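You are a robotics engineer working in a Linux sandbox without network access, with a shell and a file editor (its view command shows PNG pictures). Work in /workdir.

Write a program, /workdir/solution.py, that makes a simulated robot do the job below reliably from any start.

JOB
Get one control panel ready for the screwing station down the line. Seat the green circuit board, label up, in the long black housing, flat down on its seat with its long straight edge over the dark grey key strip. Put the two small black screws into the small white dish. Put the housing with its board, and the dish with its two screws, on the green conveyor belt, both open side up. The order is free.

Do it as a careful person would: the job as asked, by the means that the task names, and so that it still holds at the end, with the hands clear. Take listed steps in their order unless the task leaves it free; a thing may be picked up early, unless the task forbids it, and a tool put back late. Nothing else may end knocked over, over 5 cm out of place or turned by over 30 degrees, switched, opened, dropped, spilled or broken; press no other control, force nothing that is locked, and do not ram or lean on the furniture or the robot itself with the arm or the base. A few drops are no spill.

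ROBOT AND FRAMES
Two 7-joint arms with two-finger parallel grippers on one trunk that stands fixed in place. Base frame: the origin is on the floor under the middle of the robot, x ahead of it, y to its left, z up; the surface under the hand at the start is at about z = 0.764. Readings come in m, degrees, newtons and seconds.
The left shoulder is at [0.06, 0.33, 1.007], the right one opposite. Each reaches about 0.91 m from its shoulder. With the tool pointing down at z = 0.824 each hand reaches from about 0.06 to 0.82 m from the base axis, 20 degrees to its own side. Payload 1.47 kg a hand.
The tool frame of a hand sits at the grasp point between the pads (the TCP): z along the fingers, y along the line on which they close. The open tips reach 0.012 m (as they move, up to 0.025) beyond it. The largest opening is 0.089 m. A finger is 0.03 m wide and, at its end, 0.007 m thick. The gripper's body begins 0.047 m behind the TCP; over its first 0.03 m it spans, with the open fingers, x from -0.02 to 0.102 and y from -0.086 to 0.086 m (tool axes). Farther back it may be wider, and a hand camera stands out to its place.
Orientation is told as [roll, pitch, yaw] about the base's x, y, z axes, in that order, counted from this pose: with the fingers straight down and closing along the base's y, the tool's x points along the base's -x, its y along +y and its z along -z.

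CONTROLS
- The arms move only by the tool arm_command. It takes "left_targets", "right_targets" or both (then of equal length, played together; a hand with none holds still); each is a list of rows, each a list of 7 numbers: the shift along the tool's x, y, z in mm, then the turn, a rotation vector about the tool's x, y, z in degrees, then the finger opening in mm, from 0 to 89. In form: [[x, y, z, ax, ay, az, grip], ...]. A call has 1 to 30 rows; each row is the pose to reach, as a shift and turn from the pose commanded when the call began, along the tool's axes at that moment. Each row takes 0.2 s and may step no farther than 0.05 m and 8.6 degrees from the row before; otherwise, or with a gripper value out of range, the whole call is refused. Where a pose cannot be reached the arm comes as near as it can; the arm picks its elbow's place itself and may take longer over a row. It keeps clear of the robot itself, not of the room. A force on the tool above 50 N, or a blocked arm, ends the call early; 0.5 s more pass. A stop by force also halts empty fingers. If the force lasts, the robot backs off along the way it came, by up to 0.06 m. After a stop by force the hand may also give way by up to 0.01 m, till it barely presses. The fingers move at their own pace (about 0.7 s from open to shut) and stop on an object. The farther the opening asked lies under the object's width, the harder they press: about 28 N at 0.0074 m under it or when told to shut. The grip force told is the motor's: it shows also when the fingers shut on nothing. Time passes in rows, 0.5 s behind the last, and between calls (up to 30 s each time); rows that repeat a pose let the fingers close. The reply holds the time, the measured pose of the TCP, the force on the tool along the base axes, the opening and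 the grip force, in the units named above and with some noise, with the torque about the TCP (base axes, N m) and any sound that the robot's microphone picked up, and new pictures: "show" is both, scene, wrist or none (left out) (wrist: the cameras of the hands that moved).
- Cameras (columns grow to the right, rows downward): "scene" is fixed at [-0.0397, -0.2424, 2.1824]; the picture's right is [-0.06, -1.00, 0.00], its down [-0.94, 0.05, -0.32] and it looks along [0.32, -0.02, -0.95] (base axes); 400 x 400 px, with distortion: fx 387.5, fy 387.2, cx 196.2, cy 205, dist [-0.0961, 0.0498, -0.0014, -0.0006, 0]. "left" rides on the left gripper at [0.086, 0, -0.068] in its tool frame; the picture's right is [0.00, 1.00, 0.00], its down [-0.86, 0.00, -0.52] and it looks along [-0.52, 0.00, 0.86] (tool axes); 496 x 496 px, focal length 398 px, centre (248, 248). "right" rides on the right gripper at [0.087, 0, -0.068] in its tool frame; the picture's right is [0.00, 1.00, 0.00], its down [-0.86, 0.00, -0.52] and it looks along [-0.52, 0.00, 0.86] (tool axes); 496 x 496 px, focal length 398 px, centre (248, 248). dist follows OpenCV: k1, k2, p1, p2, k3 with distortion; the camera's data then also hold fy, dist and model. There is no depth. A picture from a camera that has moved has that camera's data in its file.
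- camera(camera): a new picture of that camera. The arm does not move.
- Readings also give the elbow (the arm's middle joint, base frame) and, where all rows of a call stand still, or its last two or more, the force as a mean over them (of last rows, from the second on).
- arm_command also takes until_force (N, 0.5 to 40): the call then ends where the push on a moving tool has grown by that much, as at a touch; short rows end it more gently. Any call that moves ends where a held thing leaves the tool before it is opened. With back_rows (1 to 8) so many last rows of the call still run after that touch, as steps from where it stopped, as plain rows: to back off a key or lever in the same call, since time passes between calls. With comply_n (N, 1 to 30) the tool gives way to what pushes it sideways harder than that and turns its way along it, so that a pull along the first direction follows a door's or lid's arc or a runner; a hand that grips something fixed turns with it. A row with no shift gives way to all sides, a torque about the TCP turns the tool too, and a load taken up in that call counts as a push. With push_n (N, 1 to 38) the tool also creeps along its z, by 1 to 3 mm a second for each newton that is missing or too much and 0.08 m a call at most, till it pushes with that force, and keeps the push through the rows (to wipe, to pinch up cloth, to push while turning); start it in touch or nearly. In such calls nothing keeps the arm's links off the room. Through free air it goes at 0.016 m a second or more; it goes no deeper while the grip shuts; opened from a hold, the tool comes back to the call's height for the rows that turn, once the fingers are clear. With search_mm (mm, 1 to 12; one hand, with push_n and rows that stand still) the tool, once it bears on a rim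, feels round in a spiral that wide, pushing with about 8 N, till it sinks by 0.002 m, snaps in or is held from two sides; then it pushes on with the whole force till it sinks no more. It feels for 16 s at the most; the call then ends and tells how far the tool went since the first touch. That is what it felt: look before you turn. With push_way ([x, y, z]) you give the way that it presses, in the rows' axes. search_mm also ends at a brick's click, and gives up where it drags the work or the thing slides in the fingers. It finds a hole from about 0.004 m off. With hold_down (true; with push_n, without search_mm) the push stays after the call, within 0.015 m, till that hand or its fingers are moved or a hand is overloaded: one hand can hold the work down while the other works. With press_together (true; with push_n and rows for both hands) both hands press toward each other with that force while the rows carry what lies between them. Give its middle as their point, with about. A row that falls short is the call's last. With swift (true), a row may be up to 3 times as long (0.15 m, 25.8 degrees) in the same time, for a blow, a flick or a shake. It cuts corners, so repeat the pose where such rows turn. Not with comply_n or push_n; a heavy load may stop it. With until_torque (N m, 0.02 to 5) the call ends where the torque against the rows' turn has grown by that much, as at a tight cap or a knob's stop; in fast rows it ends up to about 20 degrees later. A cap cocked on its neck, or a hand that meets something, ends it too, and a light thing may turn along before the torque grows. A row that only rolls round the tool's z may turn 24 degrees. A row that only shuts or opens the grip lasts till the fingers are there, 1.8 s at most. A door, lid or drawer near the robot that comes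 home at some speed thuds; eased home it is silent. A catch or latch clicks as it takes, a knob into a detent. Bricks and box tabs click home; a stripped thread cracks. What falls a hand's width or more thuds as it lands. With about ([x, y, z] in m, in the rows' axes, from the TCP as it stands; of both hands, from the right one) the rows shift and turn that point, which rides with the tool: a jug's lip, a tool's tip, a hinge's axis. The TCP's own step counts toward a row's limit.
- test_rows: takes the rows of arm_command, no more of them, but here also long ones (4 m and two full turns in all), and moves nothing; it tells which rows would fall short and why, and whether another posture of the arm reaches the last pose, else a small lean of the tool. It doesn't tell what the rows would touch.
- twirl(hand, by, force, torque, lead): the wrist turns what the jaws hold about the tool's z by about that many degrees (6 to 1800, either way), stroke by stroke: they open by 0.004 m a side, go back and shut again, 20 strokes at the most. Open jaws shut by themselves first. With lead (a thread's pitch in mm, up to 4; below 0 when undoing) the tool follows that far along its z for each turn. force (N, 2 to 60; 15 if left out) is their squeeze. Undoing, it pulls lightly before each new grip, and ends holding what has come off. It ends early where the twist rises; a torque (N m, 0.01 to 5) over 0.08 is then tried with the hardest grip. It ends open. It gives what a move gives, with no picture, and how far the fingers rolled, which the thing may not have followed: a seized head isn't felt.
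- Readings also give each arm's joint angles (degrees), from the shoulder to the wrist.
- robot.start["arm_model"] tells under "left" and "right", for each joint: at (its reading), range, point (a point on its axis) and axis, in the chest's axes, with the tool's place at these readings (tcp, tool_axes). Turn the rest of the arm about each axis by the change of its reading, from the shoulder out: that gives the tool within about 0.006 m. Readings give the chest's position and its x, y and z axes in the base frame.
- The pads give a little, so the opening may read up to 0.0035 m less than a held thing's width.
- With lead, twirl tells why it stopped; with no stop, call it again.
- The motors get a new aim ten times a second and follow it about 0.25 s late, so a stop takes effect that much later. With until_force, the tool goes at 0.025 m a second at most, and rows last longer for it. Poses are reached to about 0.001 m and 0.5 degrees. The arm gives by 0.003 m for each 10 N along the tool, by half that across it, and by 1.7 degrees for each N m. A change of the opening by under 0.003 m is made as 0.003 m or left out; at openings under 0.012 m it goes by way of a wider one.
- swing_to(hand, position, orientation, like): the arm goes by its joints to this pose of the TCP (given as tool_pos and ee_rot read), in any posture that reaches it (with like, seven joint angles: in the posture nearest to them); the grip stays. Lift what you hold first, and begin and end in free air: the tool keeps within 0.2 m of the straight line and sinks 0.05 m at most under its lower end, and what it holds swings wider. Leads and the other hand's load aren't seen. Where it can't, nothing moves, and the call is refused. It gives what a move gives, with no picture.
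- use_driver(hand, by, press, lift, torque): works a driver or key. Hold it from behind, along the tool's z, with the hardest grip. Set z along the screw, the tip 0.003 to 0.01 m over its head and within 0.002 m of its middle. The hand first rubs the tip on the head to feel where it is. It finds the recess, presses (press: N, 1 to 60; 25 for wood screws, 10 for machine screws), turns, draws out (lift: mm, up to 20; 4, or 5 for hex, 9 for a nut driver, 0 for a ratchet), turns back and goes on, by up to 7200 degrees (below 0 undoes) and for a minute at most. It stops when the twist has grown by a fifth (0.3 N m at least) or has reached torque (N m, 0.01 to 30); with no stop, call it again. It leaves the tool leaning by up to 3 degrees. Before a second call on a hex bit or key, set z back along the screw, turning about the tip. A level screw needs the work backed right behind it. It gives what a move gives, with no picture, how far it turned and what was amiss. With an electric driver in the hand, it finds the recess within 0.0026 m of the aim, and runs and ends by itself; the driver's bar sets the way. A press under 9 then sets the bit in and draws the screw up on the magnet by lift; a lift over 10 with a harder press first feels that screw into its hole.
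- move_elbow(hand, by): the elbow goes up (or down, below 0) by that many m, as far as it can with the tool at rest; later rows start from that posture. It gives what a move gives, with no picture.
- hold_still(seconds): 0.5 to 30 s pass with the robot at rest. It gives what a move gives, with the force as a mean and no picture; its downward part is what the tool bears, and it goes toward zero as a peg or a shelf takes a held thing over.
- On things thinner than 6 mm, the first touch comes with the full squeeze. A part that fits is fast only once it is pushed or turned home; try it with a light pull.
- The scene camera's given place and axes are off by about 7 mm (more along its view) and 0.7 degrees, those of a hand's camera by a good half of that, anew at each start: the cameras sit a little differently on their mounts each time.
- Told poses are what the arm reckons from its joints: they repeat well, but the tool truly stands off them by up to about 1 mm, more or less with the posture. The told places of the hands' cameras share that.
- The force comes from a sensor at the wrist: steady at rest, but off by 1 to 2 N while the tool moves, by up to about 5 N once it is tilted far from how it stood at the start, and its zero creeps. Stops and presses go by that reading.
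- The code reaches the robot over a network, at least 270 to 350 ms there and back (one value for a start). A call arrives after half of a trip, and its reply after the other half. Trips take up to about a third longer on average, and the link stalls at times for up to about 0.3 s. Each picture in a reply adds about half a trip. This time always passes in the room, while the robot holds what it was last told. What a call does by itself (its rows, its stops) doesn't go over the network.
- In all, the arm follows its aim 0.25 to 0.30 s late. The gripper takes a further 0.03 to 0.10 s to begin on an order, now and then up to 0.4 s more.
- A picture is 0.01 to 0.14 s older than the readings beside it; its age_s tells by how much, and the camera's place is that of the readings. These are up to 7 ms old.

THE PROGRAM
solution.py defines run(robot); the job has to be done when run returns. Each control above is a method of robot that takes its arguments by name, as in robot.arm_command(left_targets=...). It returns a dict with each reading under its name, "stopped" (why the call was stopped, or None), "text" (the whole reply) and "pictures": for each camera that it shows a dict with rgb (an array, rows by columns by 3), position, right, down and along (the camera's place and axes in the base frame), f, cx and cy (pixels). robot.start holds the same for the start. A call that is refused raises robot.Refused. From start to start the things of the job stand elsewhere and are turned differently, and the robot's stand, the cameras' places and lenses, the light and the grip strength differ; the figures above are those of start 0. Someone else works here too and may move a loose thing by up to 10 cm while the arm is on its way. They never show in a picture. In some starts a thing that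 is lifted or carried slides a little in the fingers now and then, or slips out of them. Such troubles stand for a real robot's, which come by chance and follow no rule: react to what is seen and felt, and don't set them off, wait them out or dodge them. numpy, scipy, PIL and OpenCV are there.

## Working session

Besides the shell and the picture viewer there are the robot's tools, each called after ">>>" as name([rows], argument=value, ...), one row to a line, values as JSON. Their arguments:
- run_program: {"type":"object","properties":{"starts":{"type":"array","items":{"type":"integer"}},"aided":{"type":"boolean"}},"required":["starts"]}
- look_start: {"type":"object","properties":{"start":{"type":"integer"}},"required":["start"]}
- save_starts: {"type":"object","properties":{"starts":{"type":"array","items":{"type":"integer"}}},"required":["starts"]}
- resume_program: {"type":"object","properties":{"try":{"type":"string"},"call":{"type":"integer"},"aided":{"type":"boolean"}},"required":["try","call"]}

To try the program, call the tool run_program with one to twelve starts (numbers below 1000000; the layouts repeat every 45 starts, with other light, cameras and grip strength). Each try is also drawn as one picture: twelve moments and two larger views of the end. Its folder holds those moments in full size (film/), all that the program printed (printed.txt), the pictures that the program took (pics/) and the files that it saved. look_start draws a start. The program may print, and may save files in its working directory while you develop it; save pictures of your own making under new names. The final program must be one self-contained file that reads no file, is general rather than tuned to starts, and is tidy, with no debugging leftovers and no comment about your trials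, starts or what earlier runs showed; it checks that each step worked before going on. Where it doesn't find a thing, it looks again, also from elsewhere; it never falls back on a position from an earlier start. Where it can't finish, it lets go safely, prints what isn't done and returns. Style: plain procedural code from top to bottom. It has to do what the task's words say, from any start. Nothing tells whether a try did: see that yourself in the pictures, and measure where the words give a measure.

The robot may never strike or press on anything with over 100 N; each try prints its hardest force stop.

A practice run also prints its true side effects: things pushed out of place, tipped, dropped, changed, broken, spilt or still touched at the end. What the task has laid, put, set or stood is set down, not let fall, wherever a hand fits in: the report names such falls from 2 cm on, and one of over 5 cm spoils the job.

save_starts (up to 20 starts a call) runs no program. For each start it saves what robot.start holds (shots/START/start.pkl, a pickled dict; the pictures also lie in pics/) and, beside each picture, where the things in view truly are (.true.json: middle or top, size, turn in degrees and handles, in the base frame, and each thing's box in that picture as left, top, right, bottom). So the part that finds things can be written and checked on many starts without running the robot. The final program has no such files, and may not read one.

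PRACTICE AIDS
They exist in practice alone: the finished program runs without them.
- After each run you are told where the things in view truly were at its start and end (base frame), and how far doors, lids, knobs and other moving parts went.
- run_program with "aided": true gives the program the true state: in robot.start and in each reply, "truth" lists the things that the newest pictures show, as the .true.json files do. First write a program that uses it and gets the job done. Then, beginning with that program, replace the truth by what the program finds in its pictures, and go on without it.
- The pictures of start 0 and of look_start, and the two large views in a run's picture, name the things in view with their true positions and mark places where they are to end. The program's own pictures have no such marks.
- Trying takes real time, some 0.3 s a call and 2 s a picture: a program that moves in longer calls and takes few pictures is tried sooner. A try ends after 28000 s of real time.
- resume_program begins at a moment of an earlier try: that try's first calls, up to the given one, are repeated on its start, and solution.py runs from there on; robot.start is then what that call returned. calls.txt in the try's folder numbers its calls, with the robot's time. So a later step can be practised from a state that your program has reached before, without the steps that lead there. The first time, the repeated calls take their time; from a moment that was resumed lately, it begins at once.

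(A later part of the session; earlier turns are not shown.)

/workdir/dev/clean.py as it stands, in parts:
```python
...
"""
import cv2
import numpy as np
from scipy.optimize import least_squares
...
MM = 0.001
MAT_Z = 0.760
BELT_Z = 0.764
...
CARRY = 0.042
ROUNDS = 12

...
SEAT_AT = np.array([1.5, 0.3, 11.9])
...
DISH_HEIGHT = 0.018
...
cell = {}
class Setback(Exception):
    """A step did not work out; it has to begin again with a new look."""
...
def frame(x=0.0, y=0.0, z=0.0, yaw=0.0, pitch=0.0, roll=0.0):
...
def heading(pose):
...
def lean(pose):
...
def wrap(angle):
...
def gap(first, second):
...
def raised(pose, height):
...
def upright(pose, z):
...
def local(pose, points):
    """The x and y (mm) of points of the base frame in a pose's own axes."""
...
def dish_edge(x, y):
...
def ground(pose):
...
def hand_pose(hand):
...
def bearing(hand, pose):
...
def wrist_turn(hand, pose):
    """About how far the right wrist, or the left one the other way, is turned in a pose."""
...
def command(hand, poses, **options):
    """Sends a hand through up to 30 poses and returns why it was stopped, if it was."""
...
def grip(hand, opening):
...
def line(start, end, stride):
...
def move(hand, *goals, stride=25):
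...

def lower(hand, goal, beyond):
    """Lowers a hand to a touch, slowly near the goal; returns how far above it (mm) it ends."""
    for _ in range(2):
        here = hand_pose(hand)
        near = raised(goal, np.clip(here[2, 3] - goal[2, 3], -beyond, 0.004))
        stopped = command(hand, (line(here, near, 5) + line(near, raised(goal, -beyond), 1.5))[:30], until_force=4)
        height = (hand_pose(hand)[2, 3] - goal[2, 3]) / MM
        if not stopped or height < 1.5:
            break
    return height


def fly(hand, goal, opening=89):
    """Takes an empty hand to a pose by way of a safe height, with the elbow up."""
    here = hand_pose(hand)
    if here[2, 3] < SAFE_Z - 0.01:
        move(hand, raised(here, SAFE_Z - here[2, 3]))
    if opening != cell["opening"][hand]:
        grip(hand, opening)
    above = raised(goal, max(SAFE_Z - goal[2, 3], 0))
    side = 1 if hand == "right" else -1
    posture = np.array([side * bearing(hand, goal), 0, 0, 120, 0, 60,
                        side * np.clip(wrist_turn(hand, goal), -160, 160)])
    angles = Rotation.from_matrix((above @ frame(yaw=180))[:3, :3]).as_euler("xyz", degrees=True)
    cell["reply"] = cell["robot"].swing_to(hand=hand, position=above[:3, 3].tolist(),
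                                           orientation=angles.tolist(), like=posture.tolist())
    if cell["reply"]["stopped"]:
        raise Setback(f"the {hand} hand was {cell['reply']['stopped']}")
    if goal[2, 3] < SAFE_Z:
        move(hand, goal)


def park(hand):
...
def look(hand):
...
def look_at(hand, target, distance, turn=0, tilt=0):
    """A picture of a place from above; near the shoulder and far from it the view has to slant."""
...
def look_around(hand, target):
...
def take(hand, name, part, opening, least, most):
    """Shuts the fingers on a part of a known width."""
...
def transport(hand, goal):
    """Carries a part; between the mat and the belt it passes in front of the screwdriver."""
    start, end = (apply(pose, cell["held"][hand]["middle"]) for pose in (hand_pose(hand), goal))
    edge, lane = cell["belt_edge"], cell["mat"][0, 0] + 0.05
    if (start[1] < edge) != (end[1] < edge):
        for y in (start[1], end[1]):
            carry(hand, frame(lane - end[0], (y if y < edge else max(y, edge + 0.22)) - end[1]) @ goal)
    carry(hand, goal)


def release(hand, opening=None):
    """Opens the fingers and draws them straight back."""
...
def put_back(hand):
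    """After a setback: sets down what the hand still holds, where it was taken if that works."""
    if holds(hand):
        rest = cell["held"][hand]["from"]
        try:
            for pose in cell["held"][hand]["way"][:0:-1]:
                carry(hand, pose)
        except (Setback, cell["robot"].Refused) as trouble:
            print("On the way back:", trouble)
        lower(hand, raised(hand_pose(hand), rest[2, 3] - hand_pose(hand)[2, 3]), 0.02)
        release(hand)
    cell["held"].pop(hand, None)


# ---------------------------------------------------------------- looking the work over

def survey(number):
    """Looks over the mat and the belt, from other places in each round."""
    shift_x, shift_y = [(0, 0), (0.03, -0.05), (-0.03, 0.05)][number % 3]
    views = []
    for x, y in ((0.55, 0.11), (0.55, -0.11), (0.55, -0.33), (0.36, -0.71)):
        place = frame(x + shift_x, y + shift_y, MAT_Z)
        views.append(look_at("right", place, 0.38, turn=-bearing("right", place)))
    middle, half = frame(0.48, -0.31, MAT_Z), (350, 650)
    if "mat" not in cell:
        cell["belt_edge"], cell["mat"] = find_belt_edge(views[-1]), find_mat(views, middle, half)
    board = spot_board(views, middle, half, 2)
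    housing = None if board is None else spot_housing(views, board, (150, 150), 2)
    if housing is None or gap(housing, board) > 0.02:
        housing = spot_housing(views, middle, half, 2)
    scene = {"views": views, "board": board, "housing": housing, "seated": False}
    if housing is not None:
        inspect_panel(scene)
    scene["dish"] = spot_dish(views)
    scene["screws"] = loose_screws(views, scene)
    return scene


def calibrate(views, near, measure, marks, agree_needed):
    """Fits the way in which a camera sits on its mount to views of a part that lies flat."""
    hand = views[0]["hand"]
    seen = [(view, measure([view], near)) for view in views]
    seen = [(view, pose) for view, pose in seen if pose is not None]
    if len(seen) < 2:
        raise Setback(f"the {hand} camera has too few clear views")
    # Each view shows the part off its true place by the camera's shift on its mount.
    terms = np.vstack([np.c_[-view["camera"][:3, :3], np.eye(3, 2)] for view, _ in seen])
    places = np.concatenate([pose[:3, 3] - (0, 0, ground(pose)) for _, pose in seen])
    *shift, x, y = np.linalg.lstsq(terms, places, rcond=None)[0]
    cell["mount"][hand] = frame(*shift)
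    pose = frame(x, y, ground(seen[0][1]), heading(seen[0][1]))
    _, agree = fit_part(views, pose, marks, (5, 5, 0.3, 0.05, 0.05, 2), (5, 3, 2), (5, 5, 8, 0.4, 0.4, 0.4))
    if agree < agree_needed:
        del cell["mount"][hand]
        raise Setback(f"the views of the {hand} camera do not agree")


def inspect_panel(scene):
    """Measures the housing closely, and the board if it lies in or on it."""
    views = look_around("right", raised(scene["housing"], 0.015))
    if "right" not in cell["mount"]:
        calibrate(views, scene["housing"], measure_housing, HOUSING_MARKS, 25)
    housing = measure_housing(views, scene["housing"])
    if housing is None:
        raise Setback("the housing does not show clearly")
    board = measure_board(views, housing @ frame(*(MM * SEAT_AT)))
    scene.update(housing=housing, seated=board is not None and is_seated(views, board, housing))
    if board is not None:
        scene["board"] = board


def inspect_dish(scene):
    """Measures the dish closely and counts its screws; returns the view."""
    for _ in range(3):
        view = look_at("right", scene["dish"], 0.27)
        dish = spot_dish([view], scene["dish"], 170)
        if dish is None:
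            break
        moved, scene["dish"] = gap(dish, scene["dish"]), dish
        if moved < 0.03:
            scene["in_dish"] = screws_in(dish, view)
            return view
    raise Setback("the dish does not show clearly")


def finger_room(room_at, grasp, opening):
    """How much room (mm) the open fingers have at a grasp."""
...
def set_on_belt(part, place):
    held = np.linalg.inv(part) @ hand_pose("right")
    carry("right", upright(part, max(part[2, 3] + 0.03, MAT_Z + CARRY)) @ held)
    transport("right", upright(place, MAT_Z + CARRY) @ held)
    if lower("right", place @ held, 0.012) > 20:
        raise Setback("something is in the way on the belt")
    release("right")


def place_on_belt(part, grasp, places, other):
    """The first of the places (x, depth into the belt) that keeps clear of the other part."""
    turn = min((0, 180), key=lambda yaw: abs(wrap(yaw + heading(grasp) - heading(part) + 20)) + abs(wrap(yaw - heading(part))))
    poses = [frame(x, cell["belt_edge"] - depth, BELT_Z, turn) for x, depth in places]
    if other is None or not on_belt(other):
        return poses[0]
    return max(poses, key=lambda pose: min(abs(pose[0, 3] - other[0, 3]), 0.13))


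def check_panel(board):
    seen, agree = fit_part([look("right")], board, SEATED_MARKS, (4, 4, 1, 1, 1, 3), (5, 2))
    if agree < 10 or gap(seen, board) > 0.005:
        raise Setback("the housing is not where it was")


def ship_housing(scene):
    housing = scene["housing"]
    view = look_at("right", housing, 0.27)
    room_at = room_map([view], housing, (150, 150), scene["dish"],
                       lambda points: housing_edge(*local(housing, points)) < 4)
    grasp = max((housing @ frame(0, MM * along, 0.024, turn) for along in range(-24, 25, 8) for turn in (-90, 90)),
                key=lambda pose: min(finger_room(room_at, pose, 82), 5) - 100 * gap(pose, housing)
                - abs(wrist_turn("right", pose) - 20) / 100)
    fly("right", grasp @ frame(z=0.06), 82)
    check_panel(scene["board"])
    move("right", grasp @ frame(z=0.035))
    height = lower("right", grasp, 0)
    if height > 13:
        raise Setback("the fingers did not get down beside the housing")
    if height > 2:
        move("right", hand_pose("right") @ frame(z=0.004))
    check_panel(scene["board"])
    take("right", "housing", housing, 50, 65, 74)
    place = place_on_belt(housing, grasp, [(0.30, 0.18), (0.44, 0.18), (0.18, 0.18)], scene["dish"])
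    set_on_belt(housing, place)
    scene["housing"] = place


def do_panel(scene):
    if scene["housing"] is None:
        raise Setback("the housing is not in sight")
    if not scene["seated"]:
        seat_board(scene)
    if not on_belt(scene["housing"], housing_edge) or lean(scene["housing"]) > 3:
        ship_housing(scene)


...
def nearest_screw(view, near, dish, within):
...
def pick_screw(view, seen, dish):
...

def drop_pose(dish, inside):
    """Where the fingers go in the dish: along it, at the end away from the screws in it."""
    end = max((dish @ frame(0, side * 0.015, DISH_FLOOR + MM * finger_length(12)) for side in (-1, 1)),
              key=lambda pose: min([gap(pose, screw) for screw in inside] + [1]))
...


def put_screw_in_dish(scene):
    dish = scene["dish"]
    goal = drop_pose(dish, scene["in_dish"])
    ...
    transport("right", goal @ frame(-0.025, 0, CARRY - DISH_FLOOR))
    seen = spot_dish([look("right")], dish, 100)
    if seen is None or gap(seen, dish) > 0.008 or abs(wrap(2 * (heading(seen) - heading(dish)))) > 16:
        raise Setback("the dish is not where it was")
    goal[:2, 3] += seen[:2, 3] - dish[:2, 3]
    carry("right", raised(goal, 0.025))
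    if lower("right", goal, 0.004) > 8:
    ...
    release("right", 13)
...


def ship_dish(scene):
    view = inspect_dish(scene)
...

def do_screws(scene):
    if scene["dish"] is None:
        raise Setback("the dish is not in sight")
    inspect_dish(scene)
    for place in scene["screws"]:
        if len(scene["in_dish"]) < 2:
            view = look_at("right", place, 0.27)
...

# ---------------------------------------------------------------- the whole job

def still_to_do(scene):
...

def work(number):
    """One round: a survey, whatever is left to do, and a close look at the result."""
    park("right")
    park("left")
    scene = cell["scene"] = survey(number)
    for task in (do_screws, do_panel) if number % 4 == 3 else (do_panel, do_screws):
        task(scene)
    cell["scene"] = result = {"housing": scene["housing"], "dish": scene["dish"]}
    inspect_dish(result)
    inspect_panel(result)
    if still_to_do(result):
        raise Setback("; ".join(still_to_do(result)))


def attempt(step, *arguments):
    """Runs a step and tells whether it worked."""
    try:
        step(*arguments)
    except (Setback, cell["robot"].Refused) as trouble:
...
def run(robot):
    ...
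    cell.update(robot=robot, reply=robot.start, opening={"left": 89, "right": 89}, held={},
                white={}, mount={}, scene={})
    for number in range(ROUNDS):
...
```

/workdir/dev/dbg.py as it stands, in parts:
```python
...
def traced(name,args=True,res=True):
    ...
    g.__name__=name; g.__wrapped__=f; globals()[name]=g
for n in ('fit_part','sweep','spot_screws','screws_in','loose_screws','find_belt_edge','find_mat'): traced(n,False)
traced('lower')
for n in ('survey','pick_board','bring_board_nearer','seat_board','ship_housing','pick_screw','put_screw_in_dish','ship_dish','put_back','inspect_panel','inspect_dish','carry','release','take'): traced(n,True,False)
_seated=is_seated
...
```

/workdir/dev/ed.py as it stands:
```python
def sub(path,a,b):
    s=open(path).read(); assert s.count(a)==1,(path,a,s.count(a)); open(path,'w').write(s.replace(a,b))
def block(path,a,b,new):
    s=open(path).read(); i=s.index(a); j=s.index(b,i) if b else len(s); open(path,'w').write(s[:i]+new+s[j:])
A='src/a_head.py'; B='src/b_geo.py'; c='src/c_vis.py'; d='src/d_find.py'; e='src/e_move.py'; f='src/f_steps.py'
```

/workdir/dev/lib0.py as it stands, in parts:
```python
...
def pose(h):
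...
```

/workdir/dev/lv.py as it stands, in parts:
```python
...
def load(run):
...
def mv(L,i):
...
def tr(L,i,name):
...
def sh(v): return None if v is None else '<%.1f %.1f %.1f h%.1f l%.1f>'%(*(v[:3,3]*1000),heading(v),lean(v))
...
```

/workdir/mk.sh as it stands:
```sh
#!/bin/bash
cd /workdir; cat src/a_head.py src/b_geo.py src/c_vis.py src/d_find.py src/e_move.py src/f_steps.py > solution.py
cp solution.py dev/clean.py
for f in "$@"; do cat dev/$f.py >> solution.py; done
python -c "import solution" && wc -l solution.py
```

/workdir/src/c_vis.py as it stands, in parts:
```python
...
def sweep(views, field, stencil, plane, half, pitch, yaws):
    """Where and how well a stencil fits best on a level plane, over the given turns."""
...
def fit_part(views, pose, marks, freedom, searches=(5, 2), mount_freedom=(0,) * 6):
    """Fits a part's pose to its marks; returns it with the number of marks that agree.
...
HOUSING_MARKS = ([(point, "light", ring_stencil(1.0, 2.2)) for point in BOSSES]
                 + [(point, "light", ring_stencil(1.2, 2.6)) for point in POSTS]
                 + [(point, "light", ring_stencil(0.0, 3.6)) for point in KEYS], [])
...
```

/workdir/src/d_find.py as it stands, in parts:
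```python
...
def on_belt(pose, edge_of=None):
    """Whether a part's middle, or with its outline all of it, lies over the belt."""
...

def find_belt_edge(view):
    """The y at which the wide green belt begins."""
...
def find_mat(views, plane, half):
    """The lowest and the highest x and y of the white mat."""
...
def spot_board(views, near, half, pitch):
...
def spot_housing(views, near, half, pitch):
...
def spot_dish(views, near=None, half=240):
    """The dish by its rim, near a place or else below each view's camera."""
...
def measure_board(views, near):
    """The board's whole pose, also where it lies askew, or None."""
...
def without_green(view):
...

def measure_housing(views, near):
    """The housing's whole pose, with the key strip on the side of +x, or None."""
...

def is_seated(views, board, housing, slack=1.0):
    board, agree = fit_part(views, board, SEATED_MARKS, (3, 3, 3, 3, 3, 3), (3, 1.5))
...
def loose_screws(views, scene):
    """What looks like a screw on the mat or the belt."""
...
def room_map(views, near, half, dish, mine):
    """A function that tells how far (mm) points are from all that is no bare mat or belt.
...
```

View /workdir/view/a.png

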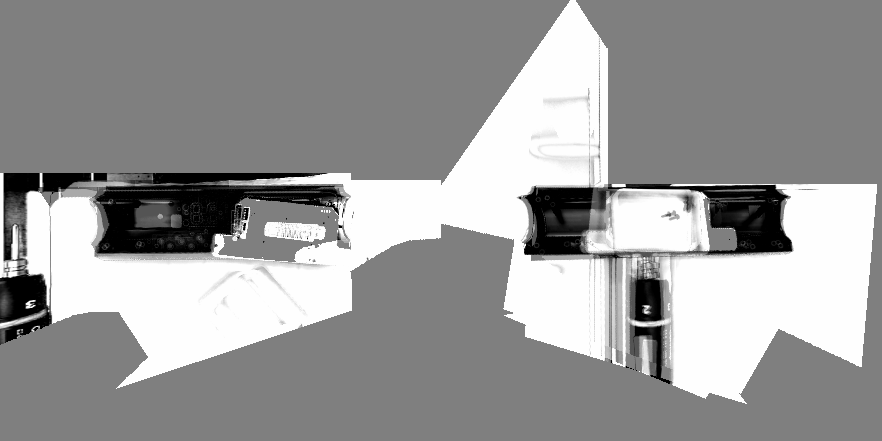

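```bash
cd /workdir && python - <<'E'
exec(open('dev/ed.py').read())
sub(A,'ROUNDS = 12','ROUNDS = 16')
block(d,'def measure_housing(','def is_seated(','''def measure_housing(views, near, hints=()):
    """The housing's whole pose, with the key strip on the side of +x, or None."""
    guesses, outline = list(hints), spot_housing(views, near, (220, 220), 1.5)
    if outline is not None:
        guesses += [outline @ frame(MM * aside, yaw=turn) for aside in (0, -6, 6) for turn in (0, 180)]
    views = [without_green(view) for view in views]
    fits = [fit_part(views, guess, HOUSING_MARKS, (8, 8, 10, 4, 4, 3), (6, 4, 2)) for guess in guesses]
    housing, agree = max(fits, key=lambda fit: fit[1], default=(None, 0))
    return housing if agree >= 4 + 2 * len(views) else None


''')
sub(d,'''def find_belt_edge(''','''def lane():
    """The x along which things pass between the mat and the belt, in front of the screwdriver."""
    return cell["mat"][0, 0] + 0.05


def find_belt_edge(''')
sub(e,'''    """Carries a part; between the mat and the belt it passes in front of the screwdriver."""
''','''    """Carries a part, by way of the lane where it goes onto the belt or leaves it."""
''')
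sub(e,'''edge, lane = cell["belt_edge"], cell["mat"][0, 0] + 0.05''','''edge = cell["belt_edge"]''')
sub(e,'frame(lane - end[0]','frame(lane() - end[0]')
block(e,'def lower(','def fly(','''def lower(hand, goal, beyond):
    """Lowers a hand to a touch, slowly near the goal; returns how far above it (mm) it ends."""
    touches = 0
    while touches < 2:
        here = hand_pose(hand)
        near = raised(goal, np.clip(here[2, 3] - goal[2, 3], -beyond, 0.004))
        poses = line(here, near, 5) + line(near, raised(goal, -beyond), max(1.5, beyond / MM / 10))
        stopped = command(hand, poses[:30], until_force=4)
        height = (hand_pose(hand)[2, 3] - goal[2, 3]) / MM
        if not stopped or height < 1.5:
            break
        touches += 1
    return height


'''.replace('''    touches = 0
    while touches < 2:
''','''    for _ in range(2):
''').replace('''        touches += 1
''',''))
sub(e,'''        release(hand)
    cell["held"].pop(hand, None)
''','''        release(hand)
    else:
        grip(hand, cell["held"].pop(hand)["release"])
''')
block(f,'def survey(','def calibrate(','''def survey(number):
    """Looks over the mat and the belt, from other places in each round."""
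    shift_x, shift_y = [(0, 0), (0.03, -0.03), (-0.03, 0.03), (0.03, 0.03), (-0.03, -0.03)][number % 5]

    def overview(x, y):
        place = frame(x + shift_x, y + shift_y, MAT_Z)
        return look_at("right", place, 0.38, turn=-bearing("right", place))

    middle, half = frame(0.46, -0.31, MAT_Z), (380, 650)
    views = [overview(0.55, y) for y in (0.11, -0.11, -0.33)]
    if "mat" not in cell:
        cell["mat"] = find_mat(views, middle, half)
    views.append(overview(lane() - 0.06, -0.68))
    if "belt_edge" not in cell:
        cell["belt_edge"] = find_belt_edge(views[-1])
    board = spot_board(views, middle, half, 2)
    housing = None if board is None else spot_housing(views, board, (150, 150), 2)
    if housing is None or gap(housing, board) > 0.02:
        housing = spot_housing(views, middle, half, 2)
    scene = {"views": views, "board": board, "housing": None, "seated": False}
    for near in (housing, cell.get("last_housing")):
        if near is not None and scene["housing"] is None:
            attempt(inspect_panel, scene, near)
    if "right" not in cell["mount"]:
        raise Setback("the housing is not in sight")
    scene["dish"] = spot_dish(views)
    scene["screws"] = loose_screws(views, scene)
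    return scene


''')
block(f,'def inspect_panel(','def inspect_dish(','''def inspect_panel(scene, near):
    """Measures the housing closely, and the board if it lies in or on it."""
    views = look_around("right", raised(near, 0.015))
    if "right" not in cell["mount"]:
        calibrate(views, near, measure_housing, HOUSING_MARKS, 25)
    board = measure_board(views, near @ frame(*(MM * SEAT_AT)))
    hints = [cell.get("last_housing"), None if board is None else board @ frame(*(-MM * SEAT_AT))]
    housing = measure_housing(views, near, [hint for hint in hints if hint is not None])
    if housing is None:
        raise Setback("the housing does not show clearly")
    scene["housing"] = cell["last_housing"] = housing
    scene["seated"] = board is not None and is_seated(views, board, housing)
    if board is not None:
        scene["board"] = board


''')
sub(f,'''            inspect_panel(scene)
            if not''','''            inspect_panel(scene, housing)
            if not''')
sub(f,'lower("right", place @ held, 0.012)','lower("right", place @ held, 0.025)')
block(f,'def place_on_belt(','def check_panel(','''def place_on_belt(part, grasp, asides, depth, other):
    """The first of the places beside the lane that keeps clear of the other part."""
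    turn = min((0, 180), key=lambda yaw: abs(wrap(yaw + heading(grasp) - heading(part) + 20))
               + abs(wrap(yaw - heading(part))))
    poses = [frame(lane() + aside, cell["belt_edge"] - depth, BELT_Z, turn) for aside in asides]
    if other is None or not on_belt(other):
        return poses[0]
    return max(poses, key=lambda pose: min(abs(pose[0, 3] - other[0, 3]), 0.11))


''')
sub(f,'''    place = place_on_belt(housing, grasp, [(0.30, 0.18), (0.44, 0.18), (0.18, 0.18)], scene["dish"])
    set_on_belt(housing, place)
    scene["housing"] = place
''','''    place = place_on_belt(housing, grasp, (-0.13, -0.20, 0), 0.18, scene["dish"])
    set_on_belt(housing, place)
    scene["housing"] = cell["last_housing"] = place
''')
sub(f,'''    if not on_belt(scene["housing"], housing_edge) or lean(scene["housing"]) > 3:
        ship_housing(scene)
''','''    housing, dish = scene["housing"], scene["dish"]
    blocks_lane = housing[0, 3] > lane() - 0.09 and not (dish is not None and on_belt(dish, dish_edge))
    if not on_belt(housing, housing_edge) or lean(housing) > 3 or blocks_lane:
        ship_housing(scene)
''')
block(f,'def ship_dish(','# ---------------------------------------------------------------- the whole','''def fill_dish(scene):
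    inspect_dish(scene)
    for place in scene["screws"]:
        if len(scene["in_dish"]) < 2:
            view = look_at("right", place, 0.27)
            screw = nearest_screw(view, place, scene["dish"], 20)
            if screw is not None:
                pick_screw(view, screw, scene["dish"])
                put_screw_in_dish(scene)
    if len(scene["in_dish"]) < 2:
        raise Setback("a screw is not in sight")


def ship_dish(scene):
    view = inspect_dish(scene)
    dish = scene["dish"]
    if on_belt(dish, dish_edge):
        return
    room_at = room_map([view], dish, (100, 100), None, lambda points: dish_edge(*local(dish, points)) < 4)
    grasp = max((dish @ frame(0, MM * along, 0.0235, turn) for along in range(-15, 16, 5) for turn in (-90, 90)),
                key=lambda pose: min(finger_room(room_at, pose, 72), 8) - 200 * gap(pose, dish)
                - abs(wrist_turn("right", pose)) / 100)
    fly("right", raised(grasp, 0.06), 72)
    # A dish that rests on the belt's rail shows larger than one on the mat.
    _, seen = max((sweep([look_down], rim_field, dish_stencil, raised(dish, DISH_HEIGHT + height), (90, 90), 1,
                         range(-9, 10, 3)) + (height,) for look_down in [look("right")] for height in (0, 0.004)))
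    grasp[:2, 3] += seen[:2, 3] - dish[:2, 3]


''')
E
sed -n '/^def spot_dish/,/^def measure_board/p' src/d_find.py; cat > dev/t15.py <<'E'
exec(open('dev/lv.py').read().split("if __name__")[0])
for run,idx in (('011_start11',(121,122)),('011_start17',(132,133)),('009_start9',(20,21))):
    L=load('runs/'+run)
    for i in idx:
        v=mv(L,i); t=tr(L,i,'screw dish')[0]; print(run,i,t['centre'])
        for h in range(-4,17,4):
            s,p=sweep([v],rim_field,dish_stencil,frame(*t['centre'][:2],MAT_Z+DISH_HEIGHT+h*MM),(90,90),1,range(-90,90,3)); print('   ',h,'%.2f'%s,sh(p))
E
python dev/t15.py
```

```text
def spot_dish(views, near=None, half=240):
    """The dish by its rim, near a place or else below each view's camera."""
    found = []
    for view in views:
        middle = frame(*(view["camera"] if near is None else near)[:2, 3])
        found.append(sweep([view], rim_field, dish_stencil, raised(middle, ground(middle) + DISH_HEIGHT),
                           (half, half), 1, range(-90, 90, 3)))
    score, pose = max(found, key=lambda fit: fit[0])
    return upright(pose, ground(pose)) if score > 0.22 else None


def measure_board(views, near):
011_start11 121 [0.419, -0.521, 0.78]
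    -4 0.19 <405.0 -505.0 774.0 h-90.0 l0.0>
    0 0.29 <417.0 -521.0 778.0 h0.0 l0.0>
    4 0.38 <418.0 -521.0 782.0 h0.0 l0.0>
    8 0.42 <418.0 -521.0 786.0 h0.0 l0.0>
    12 0.35 <419.0 -522.0 790.0 h0.0 l0.0>
    16 0.23 <421.0 -522.0 794.0 h0.0 l0.0>
011_start11 122 [0.419, -0.521, 0.78]
    -4 0.18 <416.0 -515.0 774.0 h0.0 l0.0>
    0 0.19 <417.0 -517.0 778.0 h0.0 l0.0>
    4 0.27 <418.0 -519.0 782.0 h0.0 l0.0>
    8 0.30 <418.0 -521.0 786.0 h0.0 l0.0>
    12 0.24 <419.0 -523.0 790.0 h0.0 l0.0>
    16 0.22 <420.0 -524.0 794.0 h0.0 l0.0>
011_start17 132 [0.474, -0.578, 0.779]
    -4 0.19 <484.0 -594.0 774.0 h87.0 l0.0>
    0 0.32 <473.0 -579.0 778.0 h-3.0 l0.0>
    4 0.41 <473.0 -579.0 782.0 h-3.0 l0.0>
    8 0.43 <473.0 -579.0 786.0 h-3.0 l0.0>
    12 0.35 <473.0 -579.0 790.0 h-3.0 l0.0>
    16 0.24 <474.0 -578.0 794.0 h-3.0 l0.0>
011_start17 133 [0.474, -0.578, 0.779]
    -4 0.18 <463.0 -586.0 774.0 h87.0 l0.0>
    0 0.18 <474.0 -576.0 778.0 h-3.0 l0.0>
    4 0.25 <473.0 -577.0 782.0 h-3.0 l0.0>
    8 0.34 <473.0 -578.0 786.0 h-3.0 l0.0>
    12 0.32 <473.0 -580.0 790.0 h-3.0 l0.0>
    16 0.17 <487.0 -595.0 794.0 h87.0 l0.0>
009_start9 20 [0.636, -0.329, 0.769]
    -4 0.36 <637.0 -331.0 774.0 h81.0 l0.0>
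    0 0.40 <637.0 -331.0 778.0 h78.0 l0.0>
    4 0.34 <637.0 -331.0 782.0 h78.0 l0.0>
    8 0.23 <637.0 -331.0 786.0 h78.0 l0.0>
    12 0.19 <629.0 -316.0 790.0 h-9.0 l0.0>
    16 0.19 <631.0 -316.0 794.0 h-12.0 l0.0>
009_start9 21 [0.636, -0.329, 0.769]
    -4 0.23 <635.0 -330.0 774.0 h78.0 l0.0>
    0 0.36 <636.0 -331.0 778.0 h78.0 l0.0>
    4 0.25 <639.0 -331.0 782.0 h81.0 l0.0>
    8 0.17 <654.0 -320.0 786.0 h-9.0 l0.0>
    12 0.19 <642.0 -329.0 790.0 h78.0 l0.0>
    16 0.20 <643.0 -329.0 794.0 h81.0 l0.0>
```

```bash
cd /workdir && python - <<'E'
exec(open('dev/ed.py').read())
block(d,'def spot_dish(','def measure_board(','''def spot_dish(views, near=None, half=240):
    """The dish by its rim, near a place or else below each view's camera."""
    found = []
    for view in views:
        middle = frame(*view["camera"][:2, 3], BELT_Z) if near is None else frame(*near[:3, 3])
        found.append((*sweep([view], rim_field, dish_stencil, raised(middle, DISH_HEIGHT), (half, half), 1,
                             range(-90, 90, 3)), view))
    _, rim, view = max(found, key=lambda fit: fit[0])
    # The size of the rim tells its height, which is greater where the dish rests on the belt's rail.
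    fits = [sweep([view], rim_field, dish_stencil, upright(rim, MAT_Z + MM * rise + DISH_HEIGHT), (70, 70), 1,
                  np.arange(-3, 3.1, 1.5)) for rise in range(0, 17, 4)]
    score, rim = max(fits, key=lambda fit: fit[0] - 3 * abs(fit[1][2, 3] - DISH_HEIGHT - ground(rim)))
    return raised(rim, -DISH_HEIGHT) if score > 0.22 else None


''')
block(f,'''    # A dish that rests on the belt's rail shows''','# ---------------------------------------------------------------- the whole','''    seen = check_dish(dish)
    grasp[:2, 3] += seen[:2, 3] - dish[:2, 3]
    move("right", raised(grasp, 0.025))
    height = lower("right", grasp, 0)
    if height > 10:
        raise Setback("the fingers did not get down beside the dish")
    if height > 2:
        move("right", raised(hand_pose("right"), 0.002))
    take("right", "dish", seen, 45, 55, 64)
    place = place_on_belt(seen, grasp, (0, -0.13, 0.10), 0.11, scene["housing"])
    set_on_belt(seen, place)
    scene["dish"] = place


''')
sub(f,'''    seen = spot_dish([look("right")], dish, 100)
    if seen is None or gap(seen, dish) > 0.008 or abs(wrap(2 * (heading(seen) - heading(dish)))) > 16:
        raise Setback("the dish is not where it was")
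    goal[:2, 3] += seen[:2, 3] - dish[:2, 3]
''','''    goal[:2, 3] += check_dish(dish)[:2, 3] - dish[:2, 3]
''')
sub(f,'''def drop_pose(''','''def check_dish(dish):
    """Makes sure that the dish is still there; returns it as the hand now sees it."""
    seen = spot_dish([look("right")], dish, 100)
    if seen is None or gap(seen, dish) > 0.012 or abs(wrap(2 * (heading(seen) - heading(dish)))) > 16:
        raise Setback("the dish is not where it was")
    return frame(*(seen[:3, 3] - dish[:3, 3])) @ dish


def drop_pose(''')
sub(f,'''    for _ in range(3):
        view = look_at("right", scene["dish"], 0.27)
''','''    if scene["dish"] is None:
        raise Setback("the dish is not in sight")
    for _ in range(3):
        view = look_at("right", scene["dish"], 0.27)
''')
block(f,'def work(','def attempt(','''def work(number):
    """One round: a survey, whatever is left to do, and a close look at the result."""
    park("right")
    park("left")
    scene = cell["scene"] = survey(number)
    for task in (do_panel, fill_dish, ship_dish):
        # A task that keeps failing is passed over once, as the next one may clear its way.
        cell["turns"][task] += 1
        if cell["turns"][task] % PATIENCE:
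            task(scene)
    inspect_dish(scene)
    if scene["housing"] is not None:
        inspect_panel(scene, scene["housing"])
    if still_to_do(scene):
        raise Setback("; ".join(still_to_do(scene)))


''')
sub(f,'scene={})','scene={}, turns=Counter())')
sub(A,'ROUNDS = 16\n','ROUNDS = 16\nPATIENCE = 6\n')
sub(A,'import cv2\n','from collections import Counter\n\nimport cv2\n')
sub('dev/dbg.py',"'ship_dish',","'ship_dish','fill_dish',")
sub('dev/dbg.py',"traced('lower')","traced('lower'); traced('spot_dish',False)")
sub('dev/dbg.py',"'fit_part','sweep',","'fit_part','spot_board','spot_housing',")
E
sed -n '/^def fill_dish/,/^def still_to_do/p' src/f_steps.py; ./mk.sh dbg chaos; python -m pyflakes dev/clean.py
```

```text
def fill_dish(scene):
    inspect_dish(scene)
    for place in scene["screws"]:
        if len(scene["in_dish"]) < 2:
            view = look_at("right", place, 0.27)
            screw = nearest_screw(view, place, scene["dish"], 20)
            if screw is not None:
                pick_screw(view, screw, scene["dish"])
                put_screw_in_dish(scene)
    if len(scene["in_dish"]) < 2:
        raise Setback("a screw is not in sight")


def ship_dish(scene):
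    view = inspect_dish(scene)
    dish = scene["dish"]
    if on_belt(dish, dish_edge):
        return
    room_at = room_map([view], dish, (100, 100), None, lambda points: dish_edge(*local(dish, points)) < 4)
    grasp = max((dish @ frame(0, MM * along, 0.0235, turn) for along in range(-15, 16, 5) for turn in (-90, 90)),
                key=lambda pose: min(finger_room(room_at, pose, 72), 8) - 200 * gap(pose, dish)
                - abs(wrist_turn("right", pose)) / 100)
    fly("right", raised(grasp, 0.06), 72)
    seen = check_dish(dish)
    grasp[:2, 3] += seen[:2, 3] - dish[:2, 3]
    move("right", raised(grasp, 0.025))
    height = lower("right", grasp, 0)
    if height > 10:
        raise Setback("the fingers did not get down beside the dish")
    if height > 2:
        move("right", raised(hand_pose("right"), 0.002))
    take("right", "dish", seen, 45, 55, 64)
    place = place_on_belt(seen, grasp, (0, -0.13, 0.10), 0.11, scene["housing"])
    set_on_belt(seen, place)
    scene["dish"] = place


# ---------------------------------------------------------------- the whole job

def still_to_do(scene):
1207 solution.py
python3.13: No module named pyflakes
```

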